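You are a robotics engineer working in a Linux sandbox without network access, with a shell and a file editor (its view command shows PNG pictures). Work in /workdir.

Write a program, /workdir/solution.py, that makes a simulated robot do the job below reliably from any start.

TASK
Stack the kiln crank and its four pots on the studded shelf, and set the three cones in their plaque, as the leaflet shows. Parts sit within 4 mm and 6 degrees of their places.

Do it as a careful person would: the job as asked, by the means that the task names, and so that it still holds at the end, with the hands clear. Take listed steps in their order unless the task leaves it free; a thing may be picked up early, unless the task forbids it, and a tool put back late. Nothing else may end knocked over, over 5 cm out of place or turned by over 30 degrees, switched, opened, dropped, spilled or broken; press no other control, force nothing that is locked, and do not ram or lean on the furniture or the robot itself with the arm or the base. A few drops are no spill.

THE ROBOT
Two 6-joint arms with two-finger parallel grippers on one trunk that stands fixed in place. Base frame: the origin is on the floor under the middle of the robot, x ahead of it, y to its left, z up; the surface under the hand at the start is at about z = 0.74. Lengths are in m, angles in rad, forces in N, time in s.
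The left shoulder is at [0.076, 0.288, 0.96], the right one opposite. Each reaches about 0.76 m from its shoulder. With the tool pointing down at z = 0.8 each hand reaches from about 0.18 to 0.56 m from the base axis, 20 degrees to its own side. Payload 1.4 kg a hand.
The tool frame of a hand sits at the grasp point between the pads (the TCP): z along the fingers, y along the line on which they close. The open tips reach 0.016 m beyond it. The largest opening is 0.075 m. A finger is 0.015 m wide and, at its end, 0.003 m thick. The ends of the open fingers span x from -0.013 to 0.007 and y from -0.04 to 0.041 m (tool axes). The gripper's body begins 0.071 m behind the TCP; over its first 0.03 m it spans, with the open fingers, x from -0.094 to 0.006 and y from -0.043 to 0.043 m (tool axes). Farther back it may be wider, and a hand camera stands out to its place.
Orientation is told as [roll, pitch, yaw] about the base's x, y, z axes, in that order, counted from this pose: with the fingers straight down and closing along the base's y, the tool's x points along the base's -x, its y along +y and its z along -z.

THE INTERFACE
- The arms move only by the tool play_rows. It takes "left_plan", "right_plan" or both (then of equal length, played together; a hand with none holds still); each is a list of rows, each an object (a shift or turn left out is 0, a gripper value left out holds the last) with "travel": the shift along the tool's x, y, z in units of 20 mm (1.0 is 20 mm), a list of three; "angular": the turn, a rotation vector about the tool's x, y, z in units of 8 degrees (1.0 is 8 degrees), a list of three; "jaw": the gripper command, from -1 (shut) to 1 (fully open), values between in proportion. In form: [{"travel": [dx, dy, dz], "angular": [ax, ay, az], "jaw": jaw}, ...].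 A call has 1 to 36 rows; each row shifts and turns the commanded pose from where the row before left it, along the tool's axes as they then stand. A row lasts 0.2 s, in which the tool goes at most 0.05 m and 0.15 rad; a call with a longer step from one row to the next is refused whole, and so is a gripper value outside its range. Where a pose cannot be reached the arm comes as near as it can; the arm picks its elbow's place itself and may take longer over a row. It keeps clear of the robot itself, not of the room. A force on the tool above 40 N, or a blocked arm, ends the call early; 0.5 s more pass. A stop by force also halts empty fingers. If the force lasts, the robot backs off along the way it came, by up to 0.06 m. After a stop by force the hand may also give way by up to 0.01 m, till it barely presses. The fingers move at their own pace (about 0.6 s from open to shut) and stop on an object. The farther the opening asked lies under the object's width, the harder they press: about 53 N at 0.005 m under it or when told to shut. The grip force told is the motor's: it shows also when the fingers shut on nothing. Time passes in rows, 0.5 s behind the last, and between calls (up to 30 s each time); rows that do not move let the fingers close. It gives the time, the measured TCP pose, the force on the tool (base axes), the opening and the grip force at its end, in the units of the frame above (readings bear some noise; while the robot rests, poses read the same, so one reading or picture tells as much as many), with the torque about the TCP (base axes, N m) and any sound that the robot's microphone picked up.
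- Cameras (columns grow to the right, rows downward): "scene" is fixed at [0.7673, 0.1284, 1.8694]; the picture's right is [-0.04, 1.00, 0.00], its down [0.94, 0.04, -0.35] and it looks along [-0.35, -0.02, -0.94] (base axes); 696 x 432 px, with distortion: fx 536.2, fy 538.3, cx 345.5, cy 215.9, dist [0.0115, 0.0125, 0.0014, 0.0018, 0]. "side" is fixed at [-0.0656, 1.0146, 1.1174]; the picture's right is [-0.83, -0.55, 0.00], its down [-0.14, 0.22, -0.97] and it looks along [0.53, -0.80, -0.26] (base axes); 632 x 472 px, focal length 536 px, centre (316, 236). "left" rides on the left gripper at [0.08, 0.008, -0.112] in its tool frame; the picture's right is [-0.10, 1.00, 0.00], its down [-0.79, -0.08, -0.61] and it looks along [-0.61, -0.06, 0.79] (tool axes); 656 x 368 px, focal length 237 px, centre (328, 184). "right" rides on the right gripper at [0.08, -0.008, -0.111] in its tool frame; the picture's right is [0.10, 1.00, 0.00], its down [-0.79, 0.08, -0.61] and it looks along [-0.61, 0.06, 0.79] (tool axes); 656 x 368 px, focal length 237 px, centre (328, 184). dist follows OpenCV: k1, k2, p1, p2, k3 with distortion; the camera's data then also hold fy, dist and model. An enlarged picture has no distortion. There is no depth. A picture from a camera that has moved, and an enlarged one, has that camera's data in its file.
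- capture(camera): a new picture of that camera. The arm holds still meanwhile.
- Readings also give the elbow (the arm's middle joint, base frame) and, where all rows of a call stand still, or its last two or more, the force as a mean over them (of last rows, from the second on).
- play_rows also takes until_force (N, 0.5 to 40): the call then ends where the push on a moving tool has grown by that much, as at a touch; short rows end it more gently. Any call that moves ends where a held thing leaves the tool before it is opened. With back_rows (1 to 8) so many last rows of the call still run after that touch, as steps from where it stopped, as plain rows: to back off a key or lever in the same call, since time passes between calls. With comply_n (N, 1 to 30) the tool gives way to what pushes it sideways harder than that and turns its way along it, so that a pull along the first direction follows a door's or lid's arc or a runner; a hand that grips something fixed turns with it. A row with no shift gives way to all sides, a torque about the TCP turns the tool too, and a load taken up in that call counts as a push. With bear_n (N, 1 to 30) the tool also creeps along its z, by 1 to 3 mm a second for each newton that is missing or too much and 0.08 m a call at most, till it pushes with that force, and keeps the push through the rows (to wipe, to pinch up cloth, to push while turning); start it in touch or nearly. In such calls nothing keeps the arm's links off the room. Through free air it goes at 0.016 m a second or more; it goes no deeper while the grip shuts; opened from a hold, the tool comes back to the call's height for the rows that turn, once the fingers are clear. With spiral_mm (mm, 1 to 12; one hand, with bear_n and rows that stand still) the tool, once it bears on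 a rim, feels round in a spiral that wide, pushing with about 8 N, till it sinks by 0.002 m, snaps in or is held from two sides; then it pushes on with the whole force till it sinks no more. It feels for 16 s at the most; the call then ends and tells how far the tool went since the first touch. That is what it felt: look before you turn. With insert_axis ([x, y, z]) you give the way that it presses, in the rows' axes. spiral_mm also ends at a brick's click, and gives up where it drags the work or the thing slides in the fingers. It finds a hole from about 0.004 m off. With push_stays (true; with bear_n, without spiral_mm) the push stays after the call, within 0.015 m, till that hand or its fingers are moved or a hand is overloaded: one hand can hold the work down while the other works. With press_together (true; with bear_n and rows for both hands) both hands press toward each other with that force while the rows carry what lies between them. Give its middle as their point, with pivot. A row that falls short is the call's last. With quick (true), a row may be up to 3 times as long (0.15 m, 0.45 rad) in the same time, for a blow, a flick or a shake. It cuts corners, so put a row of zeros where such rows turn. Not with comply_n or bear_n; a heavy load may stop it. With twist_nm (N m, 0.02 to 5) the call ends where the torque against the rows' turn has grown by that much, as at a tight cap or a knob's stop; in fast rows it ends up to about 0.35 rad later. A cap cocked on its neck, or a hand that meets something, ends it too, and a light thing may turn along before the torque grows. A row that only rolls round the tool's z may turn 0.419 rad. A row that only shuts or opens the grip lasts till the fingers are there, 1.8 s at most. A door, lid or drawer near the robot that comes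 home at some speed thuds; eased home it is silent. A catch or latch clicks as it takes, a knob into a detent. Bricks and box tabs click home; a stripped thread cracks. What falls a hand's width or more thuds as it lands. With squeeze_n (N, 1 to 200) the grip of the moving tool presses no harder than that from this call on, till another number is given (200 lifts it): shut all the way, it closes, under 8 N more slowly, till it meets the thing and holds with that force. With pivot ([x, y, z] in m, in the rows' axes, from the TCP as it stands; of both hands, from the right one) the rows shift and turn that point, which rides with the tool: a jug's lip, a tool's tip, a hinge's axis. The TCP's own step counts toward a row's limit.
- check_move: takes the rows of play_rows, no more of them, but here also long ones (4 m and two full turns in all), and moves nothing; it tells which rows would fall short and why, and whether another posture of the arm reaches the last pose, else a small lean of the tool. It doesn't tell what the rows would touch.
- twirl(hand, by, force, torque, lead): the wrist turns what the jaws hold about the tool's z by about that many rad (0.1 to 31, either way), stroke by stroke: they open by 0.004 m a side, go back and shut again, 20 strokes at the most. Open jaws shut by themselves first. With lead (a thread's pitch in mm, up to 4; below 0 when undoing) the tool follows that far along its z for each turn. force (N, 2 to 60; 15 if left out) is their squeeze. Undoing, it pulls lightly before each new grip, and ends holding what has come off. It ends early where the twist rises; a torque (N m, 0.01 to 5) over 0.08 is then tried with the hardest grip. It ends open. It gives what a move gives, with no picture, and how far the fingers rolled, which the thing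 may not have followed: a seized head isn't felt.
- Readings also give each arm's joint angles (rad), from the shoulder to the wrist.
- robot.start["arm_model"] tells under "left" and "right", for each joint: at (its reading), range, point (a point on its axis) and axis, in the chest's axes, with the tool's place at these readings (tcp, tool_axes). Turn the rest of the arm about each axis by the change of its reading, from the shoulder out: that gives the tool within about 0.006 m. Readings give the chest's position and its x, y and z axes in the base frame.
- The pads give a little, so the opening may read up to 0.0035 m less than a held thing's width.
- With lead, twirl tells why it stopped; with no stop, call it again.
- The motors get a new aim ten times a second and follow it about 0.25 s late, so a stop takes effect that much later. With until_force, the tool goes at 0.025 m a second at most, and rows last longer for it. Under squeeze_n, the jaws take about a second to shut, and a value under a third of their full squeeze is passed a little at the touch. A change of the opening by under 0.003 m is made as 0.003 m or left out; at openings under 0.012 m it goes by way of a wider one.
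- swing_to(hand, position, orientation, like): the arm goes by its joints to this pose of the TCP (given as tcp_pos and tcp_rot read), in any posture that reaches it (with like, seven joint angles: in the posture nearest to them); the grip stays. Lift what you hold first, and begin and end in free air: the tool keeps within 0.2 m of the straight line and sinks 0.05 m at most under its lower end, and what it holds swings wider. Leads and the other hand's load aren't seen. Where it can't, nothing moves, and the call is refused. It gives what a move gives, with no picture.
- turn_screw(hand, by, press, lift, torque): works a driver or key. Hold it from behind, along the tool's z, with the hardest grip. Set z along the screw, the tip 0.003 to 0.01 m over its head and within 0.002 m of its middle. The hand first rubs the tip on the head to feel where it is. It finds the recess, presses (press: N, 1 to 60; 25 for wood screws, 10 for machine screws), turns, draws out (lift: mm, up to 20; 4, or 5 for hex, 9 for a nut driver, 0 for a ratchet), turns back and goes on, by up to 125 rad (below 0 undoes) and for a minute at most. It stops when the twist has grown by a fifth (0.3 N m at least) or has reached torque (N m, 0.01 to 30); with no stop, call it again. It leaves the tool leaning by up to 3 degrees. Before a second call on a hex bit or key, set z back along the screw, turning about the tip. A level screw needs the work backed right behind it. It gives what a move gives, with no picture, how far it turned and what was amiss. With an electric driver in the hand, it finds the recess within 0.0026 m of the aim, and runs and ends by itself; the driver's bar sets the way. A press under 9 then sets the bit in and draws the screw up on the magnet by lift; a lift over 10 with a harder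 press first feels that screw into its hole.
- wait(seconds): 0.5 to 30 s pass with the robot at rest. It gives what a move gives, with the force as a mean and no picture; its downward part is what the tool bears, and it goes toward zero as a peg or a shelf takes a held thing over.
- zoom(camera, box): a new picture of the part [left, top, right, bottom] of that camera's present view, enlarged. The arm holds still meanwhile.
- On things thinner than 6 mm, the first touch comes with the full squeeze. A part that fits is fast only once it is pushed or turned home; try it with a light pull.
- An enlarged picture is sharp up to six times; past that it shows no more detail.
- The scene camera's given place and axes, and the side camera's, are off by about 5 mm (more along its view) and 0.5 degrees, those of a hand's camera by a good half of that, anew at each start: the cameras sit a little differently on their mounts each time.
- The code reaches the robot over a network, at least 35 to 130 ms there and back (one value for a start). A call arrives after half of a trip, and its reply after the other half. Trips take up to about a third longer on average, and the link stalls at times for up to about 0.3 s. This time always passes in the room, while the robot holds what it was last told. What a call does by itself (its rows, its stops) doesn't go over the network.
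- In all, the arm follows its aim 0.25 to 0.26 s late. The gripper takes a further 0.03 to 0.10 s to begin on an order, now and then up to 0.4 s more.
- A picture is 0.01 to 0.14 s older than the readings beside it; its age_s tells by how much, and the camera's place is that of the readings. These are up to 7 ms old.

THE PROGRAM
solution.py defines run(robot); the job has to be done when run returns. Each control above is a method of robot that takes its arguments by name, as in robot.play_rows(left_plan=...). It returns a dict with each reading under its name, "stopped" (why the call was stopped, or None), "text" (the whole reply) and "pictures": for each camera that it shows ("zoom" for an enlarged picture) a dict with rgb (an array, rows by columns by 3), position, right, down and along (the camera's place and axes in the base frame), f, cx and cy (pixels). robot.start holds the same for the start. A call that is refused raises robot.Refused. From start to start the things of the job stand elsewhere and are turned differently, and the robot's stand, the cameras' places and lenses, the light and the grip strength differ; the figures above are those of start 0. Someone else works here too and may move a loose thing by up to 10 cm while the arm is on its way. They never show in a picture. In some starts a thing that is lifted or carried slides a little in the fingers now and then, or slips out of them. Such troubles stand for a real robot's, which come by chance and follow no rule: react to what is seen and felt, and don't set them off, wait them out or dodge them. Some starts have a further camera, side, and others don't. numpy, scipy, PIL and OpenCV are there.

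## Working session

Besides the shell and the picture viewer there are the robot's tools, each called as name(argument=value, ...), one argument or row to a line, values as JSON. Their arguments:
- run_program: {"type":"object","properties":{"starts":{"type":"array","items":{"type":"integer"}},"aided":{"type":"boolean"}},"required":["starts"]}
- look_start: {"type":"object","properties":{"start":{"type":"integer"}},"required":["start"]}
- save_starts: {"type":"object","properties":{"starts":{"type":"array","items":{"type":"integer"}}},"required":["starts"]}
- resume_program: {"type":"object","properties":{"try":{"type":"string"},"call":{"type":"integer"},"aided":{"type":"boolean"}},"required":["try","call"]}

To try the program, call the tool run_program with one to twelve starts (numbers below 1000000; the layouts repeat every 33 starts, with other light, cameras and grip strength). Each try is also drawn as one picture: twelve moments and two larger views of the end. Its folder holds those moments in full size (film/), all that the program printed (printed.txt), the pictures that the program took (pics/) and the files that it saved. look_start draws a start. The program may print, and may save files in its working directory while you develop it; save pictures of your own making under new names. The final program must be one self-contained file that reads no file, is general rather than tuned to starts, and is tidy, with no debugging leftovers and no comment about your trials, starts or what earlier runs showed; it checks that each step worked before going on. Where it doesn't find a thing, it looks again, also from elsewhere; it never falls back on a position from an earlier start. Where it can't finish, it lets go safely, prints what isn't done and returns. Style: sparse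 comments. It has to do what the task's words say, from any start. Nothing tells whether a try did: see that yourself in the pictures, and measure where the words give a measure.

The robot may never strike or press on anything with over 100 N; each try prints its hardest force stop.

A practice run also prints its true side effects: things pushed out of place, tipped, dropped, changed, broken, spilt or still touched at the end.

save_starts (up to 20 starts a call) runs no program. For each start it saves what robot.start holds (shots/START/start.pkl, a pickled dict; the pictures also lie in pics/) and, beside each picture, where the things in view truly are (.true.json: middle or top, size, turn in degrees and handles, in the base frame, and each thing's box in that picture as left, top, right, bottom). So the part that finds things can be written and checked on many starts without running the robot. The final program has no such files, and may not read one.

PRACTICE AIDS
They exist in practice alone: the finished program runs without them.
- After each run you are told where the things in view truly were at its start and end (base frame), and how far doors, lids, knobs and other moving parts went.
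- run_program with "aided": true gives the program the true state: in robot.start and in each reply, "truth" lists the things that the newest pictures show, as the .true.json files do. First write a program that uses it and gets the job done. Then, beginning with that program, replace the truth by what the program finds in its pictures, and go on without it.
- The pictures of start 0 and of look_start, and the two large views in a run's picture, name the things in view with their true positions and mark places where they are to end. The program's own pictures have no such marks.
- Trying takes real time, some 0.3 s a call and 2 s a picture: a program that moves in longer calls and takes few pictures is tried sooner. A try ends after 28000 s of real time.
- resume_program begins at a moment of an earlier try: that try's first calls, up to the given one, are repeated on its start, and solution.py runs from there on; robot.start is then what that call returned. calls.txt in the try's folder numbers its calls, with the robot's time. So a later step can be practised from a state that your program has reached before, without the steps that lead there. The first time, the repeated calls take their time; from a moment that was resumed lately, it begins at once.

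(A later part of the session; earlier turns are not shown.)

```bash
cd /workdir && cat src/arm.py src/kin.py
```

```text
from vision import *

OPEN, EMPTY = 0.075, 0.003
BLOCKS = {
    'zero': ([0] * 6, [0.025, 0.02, 0.02, 0.03, 0.03, 0.04]),
    'base': ([0] * 5, [0.015, 0.015, 0.008, 0.015, 0.015]),
    'mount': ([0] * 6, [0.003] * 3 + [0.005] * 3),
    'sag': ([0.0007, 0.0006, 0.0045, 0.01], [0.0006, 0.0006, 0.003, 0.005]),
    'lash': ([0.0018, 0.0006, 0.0004, 0.0004, 0.0004, 0.0005], [0.0008] + [0.0003] * 5),
    'rest': ([0] * 6, [0.0006] * 3 + [0.0012] * 3),
}
ENDS = np.cumsum([0] + [len(m) for m, _ in BLOCKS.values()])
PART = {name: slice(a, b) for name, a, b in zip(BLOCKS, ENDS, ENDS[1:])}
MEANS, SIZES = (np.concatenate(column).astype(float) for column in zip(*BLOCKS.values()))
JITTER = np.array([0.0003] * 3 + [0.0007] * 3)
STICTION = np.array([0.0013, 0.0058, 0.0025, 0.002, 0.0017, 0.0015])  # how far each joint trails its aim
STIFFNESS = np.array([80.0, 80, 90, 10, 10, 10])
MASSES = {'setter': 0.17, 'blue': 0.083, 'pink': 0.065, 'green': 0.065, 'yellow': 0.055, 'plaque': 0.06, 'tall': 0.06,
          'short': 0.033}


class Trouble(Exception):
    """A step did not work."""


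def weight_torques(points, axes, p, R):
    masses = [(1.4, (points[1] + points[2]) / 2), (1.0, (points[2] + points[3]) / 2), (0.45, points[3]),
              (0.4, points[4] + 0.02 * R[:, 2]), (0.7, p + R @ [-0.044, 0, -0.09])]
    out = []
    for j in range(1, 5):
        moment = sum(m * (c - points[j]) for m, c in masses[j - 1:])
        out.append(9.81 * (moment[0] * axes[j][1] - moment[1] * axes[j][0]))
    return np.array(out)


def finger_balls():
    """Balls over one finger: x, distance from its pad, z and radius."""
    rows = []
    for z, far, r in ((0.0148, -0.007, 0.0015), (0.01, -0.013, 0.002), (0.004, -0.017, 0.0025), (-0.004, -0.023, 0.003),
                      (-0.012, -0.03, 0.004), (-0.022, -0.039, 0.006), (-0.034, -0.052, 0.009), (-0.047, -0.072, 0.012),
                      (-0.061, -0.097, 0.0145)):
        first, last = 0.007 - r + 0.1 * r, far + r
        rows += [(x, r, z, r) for x in np.linspace(first, last, 2 + int((first - last) / (0.004 + 1.2 * r)))]
    return np.array(rows)


PADS = finger_balls()
PALM = np.array([(x, y, -0.08, 0.016) for x in np.linspace(-0.084, -0.004, 5) for y in (-0.029, 0, 0.029)]
                + [(-0.08, 0, -0.103, 0.024), (-0.044, 0, -0.11, 0.034), (-0.044, 0, -0.135, 0.034)])
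STICK = np.array([(x, 0.1 * x, -0.121, 0.011) for x in (0.01, 0.028, 0.046, 0.062)] + [(0.086, 0.008, -0.119, 0.018)])
HAND_BALLS = 2 * len(PADS) + len(PALM) + len(STICK)


def own_gap(hand, balls):
    """The gap between the hand and its own arm's foot and upper arm, for sets of balls."""
    foot = np.broadcast_to(np.r_[arm_root(hand) - 0.05 * UP, 0.055], (len(balls), 1, 4))
    mine = np.concatenate([foot, balls[:, HAND_BALLS + 11:HAND_BALLS + 16]], 1)[:, None]
    outer = balls[:, [0, len(PADS), HAND_BALLS - 1, HAND_BALLS - 3], None]
    return (np.linalg.norm(outer[..., :3] - mine[..., :3], axis=-1) - outer[..., 3] - mine[..., 3]).min((1, 2))


class Arm:
    """Moves one arm, and learns from its camera where the hand truly is (a Kalman filter over the arm's faults)."""

    def __init__(self, robot, hand):
        self.robot, self.hand = robot, hand
        self.x, self.P = MEANS.copy(), np.diag(SIZES ** 2)
        self.slack = self.droop = np.zeros(6)
        self.q = read_joints(hand, robot.start)
        self.read(robot.start)
        self.aim, self.seen_at = self.q.copy(), self.q.copy()
        picture = robot.start['pictures'][hand]
        eye, (p, R) = eye_of(picture), fk(hand, self.q)
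        self.lens = lens_of(picture)
        self.camera = (R.T @ (eye.p - p), R.T @ eye.R)
        self.held = self.load = self.gripped = self.stopped = None
        self.bearing = False

    def read(self, reply):
        q = read_joints(self.hand, reply)
        p, R = fk(self.hand, q)
        miss = np.r_[reply[self.hand + '_tcp_pos'] - p, log(read_rot(reply[self.hand + '_tcp_rot']) @ R.T)]
        w = np.array([8.0] * 3 + [1.0] * 3)
        J = jacobian(self.hand, q) * w[:, None]
        q = q + np.linalg.solve(J.T @ J + 0.3 * np.eye(6), J.T @ (miss * w))
        self.take_up(q)
        self.refresh()
        self.width, self.squeeze = reply[self.hand + '_width'], reply[self.hand + '_finger_force']
        self.force = np.array(reply.get(self.hand + '_mean force', reply[self.hand + '_force']))

    def take_up(self, q):
        self.slack = np.clip(self.slack - (q - self.q) / (MEANS[PART['lash']] + 0.0005), -1, 1)
        self.q = q

    def bend(self, q, x):
        d = x[PART['zero']] + x[PART['lash']] * self.slack
        d[1:5] += x[PART['sag']] * weight_torques(*chain(self.hand, q))
        return d

    def frame(self, x):
        """The turn and shift from the arm's own frame to the room's."""
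        base, root = x[PART['base']], arm_root(self.hand)
        turn = exp([base[3], base[4], 0.0])
        return turn, root + base[:3] - turn @ root

    def refresh(self):
        self.bent, self.stand = self.bend(self.q, self.x), self.frame(self.x)

    def pose(self, q):
        """The tool's pose at other readings, with the arm bent as it is now."""
        (p, R), (turn, shift) = fk(self.hand, q + self.bent), self.stand
        return turn @ p + shift, turn @ R

    def balls(self, q, width, loaded=False):
        """For many readings, the tool's places and balls over the hand and the arm."""
        (_, shoulder, elbow, wrist, centre, _), axes, p, R = chain(self.hand, q + self.bent)
        hand = np.tile(np.vstack([PADS, PADS, PALM, STICK * [1, SIDE[self.hand], 1, 1]]), (len(q), 1, 1))
        hand[:, :2 * len(PADS), 1] += np.reshape(width, (-1, 1)) / 2
        hand[:, :len(PADS), 1] *= -1
        links = [centre + k * axes[4] for k in (0, 0.045, 0.078)] + [(centre + wrist) / 2]
        links += [*np.linspace(wrist, elbow, 7), *np.linspace(elbow, shoulder, 6)[1:]]
        pts = [hand[..., :3] @ R.swapaxes(1, 2) + p[:, None], np.stack(links, 1)]
        radii = [hand[0, :, 3], np.r_[0.038, 0.038, 0.038, np.full(len(links) - 3, 0.045)]]
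        if loaded and self.held is not None:
            cover = self.held.shape.cover
            pts.append((cover[:, :3] @ self.load[1].T + self.load[0]) @ R.swapaxes(1, 2) + p[:, None])
            radii.append(cover[:, 3])
        turn, shift = self.stand
        pts = np.concatenate(pts, 1) @ turn.T + shift
        return p @ turn.T + shift, np.dstack([pts, np.tile(np.concatenate(radii), (len(q), 1))])

    def detours(self, q, ways=1):
        """Postures over one, and behind it or in more ways round it."""
        p, R = self.pose(q)
        back = unit((arm_root(self.hand) - p) * [1, 1, 0])
        moves = [up * UP for up in (0.03, 0.07, 0.12, 0.19)]
        moves += [up * UP + r * rz(k * 2 * math.pi / ways) @ back for k in range(ways)
                  for up, r in ((0.02, 0.06), (0.07, 0.07), (0.14, 0.08), (0.04, 0.14))]
        return [d for d in self.rough_joints(p + moves, R) if within(d, 0.03)]

    def drawn_in(self, az, r, z, tilt):
        return self.rough_joints(arm_root(self.hand) * [1, 1, 0] + rz(az) @ [r, 0, z], tool_rot(az, tilt))

    def havens(self):
        """Postures near the arm's foot, to pass through."""
        found = (self.drawn_in(az, *rest) for az in np.arange(-1.6, 1.7, 0.4)
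                 for rest in ((0.3, 0.9, 0.2), (0.42, 0.9, 0.4), (0.24, 1.0, 0.2), (0.38, 1.04, 0.6), (0.3, 1.18, 0.8)))
        return [q for q in found if within(q, 0.03)]

    def tool(self, x=None):
        x = self.x if x is None else x
        p, R = fk(self.hand, self.q + self.bend(self.q, x))
        (turn, shift), rest = self.frame(x), x[PART['rest']]
        return turn @ p + shift + rest[:3], exp(rest[3:]) @ turn @ R

    def lens_pose(self, x=None):
        """The camera's pose in the tool's frame."""
        mount = (self.x if x is None else x)[PART['mount']]
        return self.camera[0] + mount[:3], exp(mount[3:]) @ self.camera[1]

    def eye(self, x=None):
        (p, R), (at, axes) = self.tool(x), self.lens_pose(x)
        return Eye(p + R @ at, R @ axes)

    def rough_joints(self, p, R):
        turn, shift = self.stand
        return ik(self.hand, (p - shift) @ turn, turn.T @ R) - self.bent

    def joints(self, p, R):
        """The readings at which the tool truly has this pose."""
        rest = self.x[PART['rest']]
        q = self.rough_joints(p - rest[:3], exp(-rest[3:]) @ R)
        if not within(q, -0.01):
            raise Trouble('a pose is out of reach')
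        return q + self.bent - self.bend(q, self.x)

    def expect(self):
        """The camera pose that the model expects, a square root of its covariance, and its slopes."""
        keep, rest = math.exp(-np.abs(self.q - self.seen_at).max() / 0.4), PART['rest']
        self.seen_at = self.q.copy()
        self.x[rest] *= keep
        self.P[rest] *= keep
        self.P[:, rest] *= keep
        self.P[rest, rest] += np.diag((1 - keep ** 2) * SIZES[rest] ** 2)
        eye, J = self.eye(), []
        for step in np.eye(len(self.x)) * 1e-5:
            other = self.eye(self.x + step)
            J.append(np.r_[other.p - eye.p, log(other.R @ eye.R.T)] / 1e-5)
        J = np.array(J).T
        return eye, np.linalg.cholesky(J @ self.P @ J.T + np.diag(JITTER ** 2)), J

    def learn(self, J, root, twist, covariance):
        S = root @ root.T
        gain = self.P @ J.T @ np.linalg.inv(S)
        self.x = self.x + gain @ twist
        self.P = self.P - gain @ (S - covariance) @ gain.T
        self.refresh()

    def hold(self, body, anew=True):
        """Notes where a body lies in the hand; anew, also as the place where it was gripped."""
        p, R = self.tool()
        self.held, self.load = body, (R.T @ (body.p - p), R.T @ body.R)
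        self.gripped = self.load if anew else self.gripped

    def centre(self, point, across):
        """The pads square the held body: one of its points comes between them, one of its axes across them."""
        at, axes = self.load
        middle = (at + axes @ point) * [1, 0, 1]
        axes = exp(np.cross(axes @ across, [0, 1, 0])) @ axes
        self.load = self.gripped = (middle - axes @ point, axes)

    def carry(self):
        if self.held is not None:
            p, R = self.tool()
            self.held.p, self.held.R = p + R @ self.load[0], R @ self.load[1]

    def tool_for(self, p, R):
        """The tool's pose that puts the held body there."""
        axes = R @ self.load[1].T
        return p - axes @ self.load[0], axes

    def burden(self, q):
        """How far the joints give under the weight that the hand bears."""
        if self.held is None or not self.bearing:
            return 0.0
        points, axes, p, R = chain(self.hand, q)
        middle = p + R @ (self.load[0] + self.load[1] @ self.held.shape.solids[0].middle)
        return MASSES.get(self.held.kind, 0) * (np.cross(middle - points, 9.81 * UP) * axes).sum(1) / STIFFNESS

    def play(self, aims, **options):
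        """Sends joint aims as rows; without any, one row that stands still."""
        poses, rows = [fk(self.hand, q) for q in [self.aim] + aims], []
        for (p0, A), (p1, B) in zip(poses, poses[1:]):
            turn = log(A.T @ B)
            n = math.ceil(max(np.linalg.norm(p1 - p0) / 0.048, np.linalg.norm(turn) / 0.145, 0.5))
            rows += [{'travel': ((p1 - p0) @ A @ exp(k * turn / n) / n / 0.02).tolist(),
                      'angular': (np.degrees(turn / n) / 8).tolist()} for k in range(n)]
        rows = rows or [{'jaw': options.pop('jaw')}]
        for first in range(0, len(rows), 36):
            try:
                reply = self.robot.play_rows(**{self.hand + '_plan': rows[first:first + 36]}, **options)
            except self.robot.Refused as refusal:
                raise Trouble(f'a move of the {self.hand} arm was refused: {refusal}')
            self.stopped = reply['stopped'] or next((key for key in reply if 'out of reach' in key), None)
            if self.stopped:
                break
        for q in () if self.stopped else aims[:-1]:
            self.take_up(q - aims[-1] + read_joints(self.hand, reply))
        self.read(reply)
        self.aim = self.q.copy() if self.stopped else aims[-1] if aims else self.aim
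        self.carry()

    def follow(self, path, pace=1.0, eased=True, gain=0.7, **options):
        """Moves the joints through waypoints, aiming ahead by their friction, load and droop."""
        aims, q = [], self.q
        for goal in path:
            lead = self.droop + self.burden(goal) + STICTION * np.clip((goal - q) / 0.002, -1, 1)
            (p0, A), (p1, B) = fk(self.hand, q), fk(self.hand, goal)
            size = max(np.abs(goal - q).max() / 0.1, np.linalg.norm(p1 - p0) / 0.035, np.linalg.norm(log(A.T @ B)) / 0.11)
            t = np.linspace(0, 1, math.ceil(size / pace * (1 + 0.5 * eased) + 0.001) + 1 + 2 * eased)[bool(aims):]
            aims += [np.clip(q + (goal - q) * s + lead, LOW, HIGH) for s in (t * t * (3 - 2 * t) if eased else t)]
            q = goal
        self.play(aims, **options)
        if self.stopped:
            raise Trouble(f'the {self.hand} arm was stopped: {self.stopped}')
        self.droop = np.clip(self.droop + gain * (q - self.q), -0.06, 0.06)
        if self.held is not None and self.width < EMPTY:
            raise Trouble(f'the {self.held.kind} has slipped out')

    def grip(self, width, squeeze=200):
        self.play([], jaw=float(np.clip(2 * width / OPEN - 1, -1, 1)), squeeze_n=squeeze)

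    def release(self, width):
        self.held = None
        self.grip(width)

    def shift(self, p, R, pace=0.4, gain=0.45, **options):
        """A straight move to a true pose."""
        p0, A = self.tool()
        n = max(1, math.ceil(max(np.linalg.norm(p - p0) / 0.012, np.linalg.norm(log(R @ A.T)) / 0.04)))
        path = [self.joints(p0 + (p - p0) * k / n, exp(log(R @ A.T) * k / n) @ A) for k in range(1, n + 1)]
        self.follow(path, pace, False, gain, **options)

    def settle(self, p, R, slack=0.001, upright=0.0015, point=(0, 0, 0), tries=6):
        """Nudges the arm till a point of the tool stands where that pose puts it, or is held up; returns the miss."""
        before = -math.inf
        for left in range(tries, -1, -1):
            at, axes = self.tool()
            miss = p + R @ point - at - axes @ point
            there = math.hypot(*miss[:2]) < slack and abs(miss[2]) < upright and np.linalg.norm(log(R @ axes.T)) < 0.012
            if there or left == 0 or 0.8 * before > miss[2] < -0.0025 > before:
                return miss
            before = miss[2]
            self.shift(p, R)
import math
import numpy as np
import cv2
from scipy.spatial import ConvexHull
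from scipy.spatial.distance import cdist
from scipy.spatial.transform import Rotation

R0 = np.diag([-1.0, 1.0, -1.0])
UP = np.array([0.0, 0.0, 1.0])
SIDE = {'left': 1.0, 'right': -1.0}
UPPER, FORE, BEND, WRIST, SHOULDER = 0.264, 0.25224, 0.24017, 0.074, 0.02
TO_WRIST = np.array([-0.044, 0.0, -0.1663])
LOW = np.array([-2.5, -1.535, BEND + 0.2, -1.535, -1.535, -2.059])  # a straighter elbow is sluggish
HIGH = np.array([2.5, 2.059, 3.054, 1.535, 1.535, 2.059])


def about(axis, angle):
    R = np.zeros(np.shape(angle) + (3, 3))
    i, j = (axis + 1) % 3, (axis + 2) % 3
    R[..., axis, axis] = 1
    R[..., i, i] = R[..., j, j] = np.cos(angle)
    R[..., j, i] = np.sin(angle)
    R[..., i, j] = -R[..., j, i]
    return R


def rx(angle):
    return about(0, angle)


def ry(angle):
    return about(1, angle)


def rz(angle):
    return about(2, angle)


def exp(v):
    return cv2.Rodrigues(np.asarray(v, float))[0]


def log(R):
    return Rotation.from_matrix(R).as_rotvec()


def unit(v):
    return v / np.linalg.norm(v)


def wrap(a, period=2 * math.pi):
    return (a + period / 2) % period - period / 2


def tool_rot(yaw, tilt=0.0, roll=0.0):
    """Tool axes with the fingers leaning toward yaw by tilt."""
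    return rz(yaw) @ ry(-tilt) @ rx(roll) @ R0


def read_rot(rpy):
    return rz(rpy[2]) @ ry(rpy[1]) @ rx(rpy[0]) @ R0


def arm_root(hand):
    return np.array([0.06, 0.3 * SIDE[hand], 0.96])


def chain(hand, q):
    """Joint points, joint axes, tool place and tool axes at the six joint angles (or at many sets of them)."""
    az, a, b, c, sway, roll = np.moveaxis(q, -1, 0)
    A = rz(az)
    out, across = A[..., 0], A[..., 1]
    root = arm_root(hand) + 0 * out
    shoulder = root + SHOULDER * out
    elbow = shoulder + UPPER * (A @ ry(a))[..., 2]
    wrist = elbow + FORE * (A @ ry(a + b - BEND))[..., 2]
    B = A @ ry(a + b + c - math.pi)
    centre = wrist - WRIST * B[..., 2]
    C = B @ rx(sway)
    R = C @ rz(roll) @ R0
    points = np.array([root, shoulder, elbow, wrist, centre, centre])
    axes = np.array([A[..., 2], across, across, across, B[..., 0], C[..., 2]])
    return points, axes, centre - R @ TO_WRIST, R


def fk(hand, q):
    return chain(hand, q)[2:]


def jacobian(hand, q):
    points, axes, p, _ = chain(hand, q)
    return np.vstack([np.cross(axes, p - points).T, axes.T])


def ik(hand, p, R):
    """Joint angles for tool poses (elbow up); not a number where one is too far."""
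    x, y, z = np.moveaxis(p + R @ TO_WRIST - arm_root(hand), -1, 0)
    az = np.arctan2(y, x)
    M = rz(-az) @ R @ R0
    lean = np.arctan2(M[..., 0, 2], M[..., 2, 2])
    sway = -np.arcsin(np.clip(M[..., 1, 2], -1, 1))
    roll = np.arctan2(M[..., 1, 0], M[..., 1, 1])
    u = np.hypot(x, y) - SHOULDER + WRIST * np.sin(lean)
    v = z + WRIST * np.cos(lean)
    c = (u * u + v * v - UPPER ** 2 - FORE ** 2) / (2 * UPPER * FORE)
    e = np.arccos(np.where(np.abs(c) < 1, c, np.nan))
    a = np.arctan2(u, v) - np.arctan2(FORE * np.sin(e), UPPER + FORE * np.cos(e))
    return np.stack([az, a, e + BEND, lean + math.pi - a - e - BEND, sway, roll], -1)


def within(q, margin):
    return ((q > LOW + margin * np.array([1, 1, 3, 1, 1, 1])) & (q < HIGH - margin)).all(-1)


def read_joints(hand, reply):
    j, s = reply[hand + '_joint angles'], SIDE[hand]
    return np.array([-s * j[0], j[1], j[3], j[4], s * (j[5] - math.pi / 2), s * j[6]])
```

```bash
cd /workdir && cat src/sight.py src/room.py
```

```text
from plan import *
from itertools import permutations, product

SURE = 0.55
FLOOR = doubt_of(0.0004, 0.0003, 0.004, 0.004)
PLAY = np.array([0.0012, 0.0006, 0.0004, 0.008, 0.008, 0.025])  # how a held part may lie off its grip
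CONE_PLAY = np.array([0.0003, 0.0015, 0.0004, 0.015, 0.04, 0.008])
SLIDES = grid((0.018, 0.001), 0, 0, 0, 0, (0.45, 0.03))
FAR_SLIDES = grid((0.03, 0.0015), (0.012, 0.002), 0, 0, 0, (0.9, 0.05))
LOST, SOCKET = 0.015, 0.0051
SOCKETS = {'rack': [(x, 0.002, SOCKET) for x in (-0.036, 0, 0.036)], 'plaque': [(x, 0.002, SOCKET) for x in (-0.028, 0, 0.028)]}
FLIPS = {'rack': (0, 0, 0), 'plaque': (0, 0, 0), **dict.fromkeys(CONES, (0, -0.004, 0))}
UPRIGHT = (0.0, np.eye(3))
RESTS = {
    'setter': [UPRIGHT],
    'plaque': [UPRIGHT, (0.015, FLAT), (0.015, FLAT.T), (0.0159, OVER)],
    **{k: [UPRIGHT, (SHAPES[k].radius, FLAT)] for k in PILLARS},
    **{k: [UPRIGHT, (SHAPES[k].radius, FLAT), (SHAPES[k].height, OVER)] for k in POTS},
    **dict.fromkeys(CONES, [UPRIGHT, (0.0043, rx(-math.pi / 2 - 0.04))]),
}


def zoom_box(lens, middle, times):
    """The box of an enlarged picture round a pixel."""
    size = lens[2]
    half = size / times / 2
    middle = np.clip(middle, half, size - half)
    return [int(round(v)) for v in np.r_[middle - half, middle + half]]


def pixels_in(lens, eye, pts):
    c = (pts - eye.p) @ eye.R
    return lens[1] + lens[0] * c[..., :2] / np.maximum(c[..., 2:], 1e-3)


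def toward(p, ideal, reach):
    """A point moved a little toward where it would ideally be."""
    off = (ideal - p) * [1, 1, 0]
    return np.r_[(p + off * min(1, reach / (np.linalg.norm(off) + 1e-9)))[:2], ideal[2]]


def blur_of(root):
    """The doubt of a camera's direction."""
    return np.linalg.norm(root[3:], axis=1).max()


def grip_twists(arm):
    """Twists of the held body: shifts downward, outward and across the pads, and turns about those ways."""
    p, R = arm.tool()
    out = unit(np.cross(R[:, 1], UP))
    ways = np.c_[np.cross(R[:, 1], out), out, R[:, 1]]
    return np.block([[ways, np.cross(ways.T, arm.held.p - p).T], [np.zeros((3, 3)), ways]])


class Sight:
    """Keeps the room's bodies and the arms' faults in step with the cameras."""

    def __init__(self, robot, arms):
        self.robot, self.arms, self.scene = robot, arms, robot.start['pictures']['scene']
        self.eye = eye_of(self.scene)
        self.room = Room(find_corner(View(self.scene, self.eye)))
        self.lenses = {'scene': lens_of(self.scene), **{arm.hand: arm.lens for arm in arms}}
        self.suspects, self.lost = set(), []

    def picture(self, camera, box=None):
        if box is None:
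            return self.robot.capture(camera=camera)['pictures'][camera]
        return self.robot.zoom(camera=camera, box=box)['pictures']['zoom']

    def steady_picture(self, arm):
        """A picture from a hand's camera, taken once the arm has stopped creeping."""
        for _ in range(3):
            picture, (p, R) = self.picture(arm.hand), fk(arm.hand, arm.q)
            if np.linalg.norm(p + R @ arm.camera[0] - picture['position']) < 0.002:
                break
            arm.read(self.robot.wait(seconds=1))
        return picture

    def mosaic(self):
        """The table in the scene camera, pieced together from enlarged pictures."""
        lens, area = self.lenses['scene'], self.room.area + [-0.03, 0.03]
        spots = spots_in(area, 0.02)
        uv = pixels_in(lens, self.eye, np.vstack([lifted(spots, TABLE), lifted(spots, TABLE + 0.09)]))
        uv = uv[((uv > 0) & (uv < lens[2])).all(1)]
        times = float(np.clip((self.eye.p[2] - TABLE) / lens[0] / 0.0009, 1.5, 6))
        low, span, tile = uv.min(0), np.ptp(uv, axis=0), lens[2] / times * 0.9
        f, centre = lens[0] * times, (lens[1] - low) * times
        rgb = np.zeros((int(span[1] * times), int(span[0] * times), 3), np.uint8)
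        for cell in np.unique((uv - low) // tile, axis=0):
            part = self.picture('scene', zoom_box(lens, low + (cell + 0.5) * tile, times))
            k = f / part['f']
            M = np.c_[k * np.eye(2), centre - 0.5 - k * (np.array([part['cx'], part['cy']]) - 0.5)]
            cv2.warpAffine(np.ascontiguousarray(part['rgb'][:, :, :3]), M, rgb.shape[1::-1], rgb, cv2.INTER_LINEAR,
                           cv2.BORDER_TRANSPARENT)
        return View({'rgb': rgb, 'f': f, 'cx': centre[0], 'cy': centre[1]}, self.eye)

    def survey(self):
        """The first map, from the scene camera."""
        view = self.mosaic()
        for kinds, least in ((('shelf', 'setter'), 0.35), (COUNTS, SURE)):
            self.room.bodies = []
            self.scan(view, kinds, least)
            loose = {b: spread_of(standing_doubt(b, 0.02, 0.05)) for b in self.room.bodies}
            Fit([view], self.room.bodies, loose, spread_of(doubt_of(0.002, 0.012, 0.008, 0.002))).settle()
        self.room.furnish(find_corner(view), np.zeros(3))

    def carried(self):
        return [arm.held for arm in self.arms]

    def missing(self):
        counts = {**COUNTS, **dict.fromkeys(CONES, 1)}
        return {kind: n - len(self.room.all(kind)) for kind, n in counts.items() if n > len(self.room.all(kind))}

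    def admit(self, body):
        body.doubt = standing_doubt(body, 0.002, 0.03)
        self.room.bodies.append(body)

    def suspect(self, bodies):
        """Marks bodies as maybe gone; one with a stack on it cannot be."""
        self.suspects.update(b for b in bodies if b.kind in SOCKETS or not self.room.over(b, self.carried()))

    def lose(self, body):
        cones = [b for b in self.room.over(body, self.carried()) if b.kind in CONES and body.kind in SOCKETS]
        for gone in [body] + cones:
            self.room.bodies.remove(gone)
            self.suspects.discard(gone)
            self.lost.append(gone)

    def overview(self):
        """The scene camera's view, lined up with the map; marks the bodies that it doesn't show."""
        view, bodies = self.mosaic(), self.room.bodies
        fit = Fit([view], bodies, {b: spread_of(b.doubt) for b in bodies}, spread_of(doubt_of(0.002, 0.004, 0.003, 0.002)))
        fit.settle()
        self.suspect(b for b in bodies for share, count in [fit.support([b])] if share < 0.25 and count > 20)
        return fit

    def close_up(self, camera, view, body):
        """An enlarged view of a body, from where another view was taken."""
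        lens = self.lenses[camera]
        uv = pixels_in(lens, view.eye, body.at(body.shape.corners))
        times = float(np.clip((lens[2] / (1.8 * np.ptp(uv, axis=0) + 16)).min(), 1.6, 5))
        return View(self.picture(camera, zoom_box(lens, (uv.min(0) + uv.max(0)) / 2, times)), view.eye, view.table_tint())

    def sightings(self, view, kind, others, count, near=None):
        """Sightings of a kind in any way that it can rest, on the table or on the stack; best first, as (score, body)."""
        room, found = self.room, []
        levels = [(b.p[2] + top, b.p[:2, None] + [-r, r]) for base, top, r in (('shelf', SHELF_TOP, 0.15), ('setter', PLATE, 0.06))
                  for b in room.all(base)]
        for (z, area), (height, R) in product([(TABLE, room.area)] + levels, RESTS[kind]):
            area = area if near is None else np.clip(near[:2, None] + [-0.11, 0.11], area[:, :1], area[:, 1:])
            found += search(view, kind, area, others, count, Body(kind, SHAPES[kind], (z + height) * UP, R))
        return sorted(found, key=lambda f: -f[0])

    def hunt(self, camera, view, blockers, lost):
        """Adds the missing bodies that a view shows, where they were or anywhere, if an enlarged picture bears them out."""
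        self.scan(view, [kind for kind in self.missing() if kind in ('shelf', 'rack', *CONES)], blockers=blockers)
        for kind, count in self.missing().items():
            others = self.room.bodies + list(blockers)
            former = [b.copy() for b in lost if b.kind == kind]
            leads = [(judge(view, b, others, 0.004), b) for b in former if not clashes(b, others)]
            leads += self.sightings(view, kind, others, count)[:count + 2] if kind in RESTS else []
            for score, lead in leads:
                others = self.room.bodies + list(blockers)
                if score > SURE - 0.1 and kind in self.missing() and not clashes(lead, others):
                    close = self.close_up(camera, view, lead)
                    rivals = self.sightings(close, kind, others, 1, lead.p) if kind in RESTS else []
                    score, body = max([(judge(close, lead, others, 0.003), lead)] + rivals, key=lambda f: f[0])
                    if score > SURE:
                        self.admit(body)

    def scan(self, view, kinds, least=SURE, blockers=()):
        """Adds the missing bodies of these kinds that a view shows."""
        room = self.room
        for kind in kinds:
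            count = self.missing().get(kind, 0)
            if count and kind not in CONES:
                for score, body in search(view, kind, room.area, room.bodies + list(blockers), count)[:count]:
                    if score > least:
                        self.admit(body)
        if room.one('rack') and set(kinds) & set(self.missing()) & set(CONES) or 'rack' in kinds and room.one('rack'):
            self.scan_cones(view, room.one('rack'), blockers)

    def scan_cones(self, view, rack, blockers):
        """Tells the cones in the rack by colour, and which way round they stand."""
        room, kinds, options = self.room, [k for k in CONES if k in self.missing()], []
        for turn in (0, math.pi) if kinds else ():
            holder = rack.copy(R=rack.R @ rz(turn))
            free = [p for p in holder.at(SOCKETS['rack']) if all(np.linalg.norm(p - b.p) > 0.015 for b in room.all(*CONES))]
            order = max(permutations(free, min(len(kinds), len(free))),
                        key=lambda ps: sum(likeness(view, k, p + PROBES[k]).mean() for k, p in zip(kinds, ps)))
            cones = [Body(k, SHAPES[k], p, holder.R) for k, p in zip(kinds, order)]
            scores = [judge(view, b, room.bodies + cones + list(blockers), 0.003, 0.1) for b in cones]
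            options.append((sum(scores), holder.R, [b for b, score in zip(cones, scores) if score > 0.4]))
        if options:
            _, R, cones = max(options, key=lambda o: o[0])
            rack.R = R if len(cones) > 1 else rack.R
            for body in cones:
                self.admit(body)

    def find_mount(self, arm):
        """Learns how the hand camera sits from the fingers' edges."""
        eye = Eye(*arm.lens_pose())
        view = View(self.picture(arm.hand, zoom_box(arm.lens, arm.lens[1], 2)), eye)
        eye.p = eye.p + UP
        root = np.diag(SIZES[PART['mount']])
        fit = Fit([view], [Body('fingers', make_finger_edges(arm.width), UP)], {}, root, gap=2)
        fit.sweep(eye, grid((0.01, 0.001), (0.007, 0.001), (0.01, 0.001), 0, 0, 0), 4)
        if fit.settle((6, 5, 4, 3, 2, 2)).support()[0] < 0.4:
            return False
        arm.learn(np.eye(len(arm.x))[PART['mount']], root, fit.twist(eye), fit.covariance(eye))
        return True

    def align(self, arm, view, root):
        """Fits the map and what the hand holds to a view from the hand's camera."""
        arm.carry()
        eye, held, (p, R) = view.eye, arm.held, arm.tool()
        riders = [Body('gripper', make_gripper(arm.width), p, R)]
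        bodies = [b for b in self.room.bodies if np.linalg.norm(b.p - eye.p) < 0.55]
        loose = {b: spread_of(b.doubt) for b in bodies}
        if held is not None:
            loose[held] = grip_twists(arm) * (CONE_PLAY if held.kind in CONES else PLAY)
            riders.append(held)
        fit = Fit([view], bodies, loose, root, riders[:1], riders, gap=3)
        if held is not None:
            fit.anchor(held, p + R @ arm.gripped[0], R @ arm.gripped[1])
        if blur_of(root) > LOST:
            fit.sweep(eye, grid(0, 0, 0, *[(0.12, 0.02)] * 3), 6)
            fit.sweep(eye, grid(*[(0.024, 0.012)] * 2, (0.012, 0.012), *[(0.04, 0.02)] * 3), 5)
        if blur_of(root) > 0.006:
            fit.sweep(eye, grid(*[(0.006, 0.006)] * 3, *[(0.03, 0.01)] * 3), 3)
        return fit.settle((6, 5, 4, 3, 2))

    def chase(self, fit, body, wanted):
        """Tries a standing body the other way round, and a little way off if it is wanted or fits badly."""
        share, count = fit.support([body])
        if count <= 30 and not wanted or np.linalg.norm(body.p - fit.eye.p) > 0.28:
            return
        if body.kind in FLIPS and body.lean < 0.1 and body.p[2] < TABLE + 0.01 and (wanted or body.kind == 'rack' and count > 60):
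            fit.leap(body, np.r_[body.R @ FLIPS[body.kind], math.pi * UP][None], 0.05)
        turn = (0.3, min(0.1, 0.0015 / body.shape.radius)) if body.doubt[5] else 0
        twists = grid(*[(0.026 if body.kind in POTS else 0.012, 0.0012)] * 2, 0, 0, 0, turn)
        if wanted:
            fit.leap(body, twists, 0.06)
        elif share < 0.45:
            fit.leap(body, twists, 0.25 if count > 60 else 0.4, spread_of(standing_doubt(body, 0.002, 0.03)))

    def look(self, arm, focus=(), target=None):
        """Corrects the arm, what it holds and the bodies in view from its camera; a focus is also seen enlarged."""
        picture = self.steady_picture(arm)
        eye, root, J = arm.expect()
        fit, held = self.align(arm, View(picture, eye), root), arm.held
        standing = [b for b in fit.bodies if b is not held]
        for body in standing if blur_of(root) < LOST else ():
            self.chase(fit, body, body is target)
        if focus:
            uv = pixels_in(arm.lens, eye, np.vstack([b.at(b.shape.corners) for b in focus]))
            times = float(np.clip((arm.lens[2] / (np.ptp(uv, axis=0) + 16)).min(), 1.6, 4))
            box = zoom_box(arm.lens, (uv.min(0) + uv.max(0)) / 2, times)
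            fit.views.append(View(self.picture(arm.hand, box), eye))
            fit.again((6, 4, 3, 2))
        slid = held is not None and fit.leap(held, SLIDES @ grip_twists(arm).T, 0.1)
        if held is not None and fit.support([held])[0] < 0.45:
            slid |= fit.leap(held, FAR_SLIDES @ grip_twists(arm).T, 0.2)
        astray = [b for b in standing for share, count in [fit.support([b])]
                  if share < 0.35 and count > 30 and np.linalg.norm(b.p - eye.p) < 0.4]
        if astray:
            fit.without(astray)
        share, count = fit.support([b for b in standing if b not in astray])
        proven = share >= 0.5 and count >= 60 * (1 + len(astray))
        if not proven and (blur_of(root) > LOST or len(astray) > 2 or (count >= 60 and share < 0.45)):
            fit.undo()
            return None
        arm.learn(J, root, fit.twist(eye), fit.covariance(eye))
        if held is not None:
            arm.hold(held, slid)
        self.suspect(astray)
        for body in standing:
            share, count = fit.support([body])
            if share > 0.55 and count > 15:
                self.suspects.discard(body)
                body.doubt = np.maximum(np.sqrt(np.diag(fit.covariance(body))), FLOOR) * (body.doubt > 0)
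        self.socket([b for b in standing if b.kind in CONES and b.lean < 0.1])
        return fit

    def socket(self, cones):
        """A cone cannot stand far from the middle of its socket, nor turned in it."""
        for holder in self.room.all(*SOCKETS):
            for cone, at in product(cones, holder.at(SOCKETS[holder.kind])):
                turn = wrap(cone.yaw - holder.yaw, PERIODS[cone.kind])
                if np.linalg.norm(cone.p - at) < 0.004 and (abs(turn) < 0.3 or holder.kind == 'plaque'):
                    cone.p, cone.R = toward(at, cone.p, 0.0005), rz(cone.yaw - turn + np.clip(turn, -0.03, 0.03))

    def vantages(self, arm, spots, weights):
        """Postures from which the hand camera sees most of these points, best first, with what each one sees."""
        az, r, z, tilt, roll = (a.ravel() for a in np.meshgrid(
            np.arange(-1.4, 1.5, 0.2), (0.16, 0.23, 0.3, 0.38, 0.46), (0.88, 0.94, 1.01), (-0.3, 0.0, 0.3), (-0.9, 0.0, 0.9)))
        R = rz(az) @ ry(-tilt) @ rz(roll) @ R0
        p = arm_root(arm.hand) * [1, 1, 0] + np.c_[r * np.cos(az), r * np.sin(az), z]
        q = arm.rough_joints(p, R)
        usable = within(q, 0.1)
        p, R, q = p[usable], R[usable], q[usable]
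        at, axes = arm.lens_pose()
        c = (spots - (p + R @ at)[:, None]) @ (R @ axes)
        uv = arm.lens[1] + arm.lens[0] * c[..., :2] / np.maximum(c[..., 2:], 1e-3)
        far = np.linalg.norm(c, axis=2)
        seen = ((uv > 25) & (uv < arm.lens[2] - 25)).all(2) * np.clip((0.55 - far) / 0.25, 0, 1)
        found, blocks = [], [b for b in self.room.bodies if b.p[2] > TABLE + 0.01]
        best = np.argsort(-seen @ weights)[:120]
        best = best[self.room.sweep_gaps(arm, q[best], OPEN, None)[1] > 0.018][:25] if len(best) else best
        for k in best:
            gripper = Body('gripper', make_gripper(arm.width), p[k], R[k])
            found.append((q[k], seen[k] * ~hidden(Eye(p[k] + R[k] @ at, R[k] @ axes), spots, blocks + [gripper])))
        return sorted(found, key=lambda f: -f[1] @ weights)
from find import *
from arm import *
import heapq

NO_MARGIN = 0.02


def block(xs, ys, zs):
    return np.array([(x, y, z) for x in xs for y in ys for z in zs], float)


# What stands round the work, from the table's near right corner.
FURNITURE = [
    block((0.03, 0.4), (-0.8, -0.05), (0.3, 1.09)),
    block((0.35, 1.0), (-0.8, -0.035), (0.3, 1.2)),
    block((0.412, 0.7), (0.08, 0.57), (0.7, 1.035)),
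    np.array([(x, y, z) for y in (0.52, 1.02) for x, z in ((0.375, 0.7), (0.55, 1.025), (0.8, 1.025), (0.8, 0.7))]),
    block((0.3, 1.0), (1.1, 1.8), (0.3, 0.92)),
]
TRUNK = [block((-0.15, 0.168), (-0.44, 0.44), (0.76, 0.866)), block((-0.08, 0.03), (-0.05, 0.05), (0.8, 1.8))]


class Room:
    """What is known of the table, and the ways of an arm through it."""

    def __init__(self, corner):
        self.bodies = []
        self.furnish(corner, np.zeros(3))

    def furnish(self, corner, stand):
        self.corner = np.array(corner)
        self.area = np.c_[self.corner, self.corner + BENCH]
        self.fixed = [Solid(f + np.r_[self.corner, 0]) for f in FURNITURE] + [Solid(f + stand) for f in TRUNK]

    def all(self, *kinds):
        return [b for b in self.bodies if b.kind in kinds]

    def one(self, kind):
        return next(iter(self.all(kind)), None)

    def over(self, body, skip=()):
        """The bodies that stand on one, or above it."""
        return [b for b in self.bodies if b not in skip and b.p[2] > body.p[2] + 0.003
                and math.dist(b.p[:2], body.p[:2]) < max(b.shape.radius, body.shape.radius)]

    def on_table(self, pts, border):
        return ((pts[..., :2] > self.area[:, 0] + border) & (pts[..., :2] < self.area[:, 1] - border)).all(-1)

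    def gaps(self, balls, skip=(), other=None):
        """For sets of balls (set, ball, 4), the gap to each obstacle near by, as rows."""
        flat, rows = balls.reshape(-1, 4).astype(np.float32), []
        pts, radii = flat[:, :3], flat[:, 3]
        low, high = (np.ascontiguousarray(pts.T) + s * (radii + NO_MARGIN) for s in (-1, 1))

        def near(a, b):
            return np.flatnonzero(((low < b[:, None].astype(np.float32)) & (high > a[:, None].astype(np.float32))).all(0))

        def add(found, gap):
            row = np.full(len(flat), NO_MARGIN, np.float32)
            row[found] = gap - radii[found]
            rows.append(row.reshape(len(balls), -1).min(1))

        for solid in self.fixed:
            found = near(solid.corners.min(0), solid.corners.max(0))
            add(found, solid.depth(pts[found]))
        for body in self.bodies:
            corners = body.at(body.shape.corners)
            found = near(corners.min(0), corners.max(0)) if body not in skip else ()
            if len(found):
                local = body.local(pts[found])
                add(found, np.min([s.depth(local) for s in body.shape.solids], 0))
        if other is not None:
            theirs = other.balls(other.q[None], OPEN)[1][0]
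            theirs = theirs[theirs[:, 3] > 0.012]
            found = near(theirs[:, :3].min(0) - 0.08, theirs[:, :3].max(0) + 0.08)
            add(found, (cdist(pts[found], theirs[:, :3]) - theirs[:, 3]).min(1) - 0.025)
        return np.array(rows)

    def sweep_gaps(self, arm, path, width, other):
        """Tool places and least gaps along joint waypoints, with what the arm holds."""
        pts, balls = arm.balls(np.array(path), width, loaded=True)
        gap = self.gaps(balls, [arm.held], other).min(0)
        gap = np.minimum(gap, (balls[..., 2] - balls[..., 3]).min(1) - TABLE)
        return pts, np.minimum(gap, own_gap(arm.hand, balls))

    def route(self, arm, goal, other, width):
        """Joint waypoints from where the arm stands to a goal, or None."""
        for ways, margin in ((1, 0.015), (8, 0.015), (8, 0.007)):
            nodes = [arm.q, goal] + arm.detours(arm.q, ways) + arm.detours(goal, ways) + arm.havens()
            path = self.link(arm, nodes, other, width, margin)
            if path:
                return path
        return None

    def link(self, arm, nodes, other, width, margin):
        """The shortest free way from the first posture to the second, kept over the table when the arm carries something."""
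        at, gap = self.sweep_gaps(arm, nodes, width, other)
        ends = np.minimum(gap[:2], margin) - 0.002
        carried = arm.held is not None
        border = min(0.0, *((p[:2] - self.corner).min() - 0.01 for p in at[:2]))

        def length(i, j):
            high = max(at[i, 2], at[j, 2]) - max(at[0, 2], at[1, 2])
            return np.linalg.norm(at[i] - at[j]) + 0.1 * np.linalg.norm(nodes[i] - nodes[j]) + 0.03 + carried * max(high, 0)

        def free(i, j):
            n = 2 + int(max(np.linalg.norm(at[i] - at[j]) / 0.01, np.abs(nodes[i] - nodes[j]).max() / 0.05))
            pts, gaps = self.sweep_gaps(arm, np.linspace(nodes[i], nodes[j], n), width, other)
            need = (ends + 0.2 * cdist(pts, at[:2])).min(1)
            return (gaps >= np.minimum(need, margin)).all() and (not carried or self.on_table(pts, border).all())

        usable = [0, 1] + [k for k in range(2, len(nodes)) if gap[k] > ends.min()]
        queue, done = [(0.0, 0.0, [0])], set()
        while queue:
            _, cost, way = heapq.heappop(queue)
            if way[-1] in done or (len(way) > 1 and not free(*way[-2:])):
                continue
            if way[-1] == 1:
                return [nodes[k] for k in way[1:]]
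            done.add(way[-1])
            for k in set(usable) - done:
                step = cost + length(way[-1], k)
                heapq.heappush(queue, (step + (length(k, 1) if k != 1 else 0), step, way + [k]))
        return None
```

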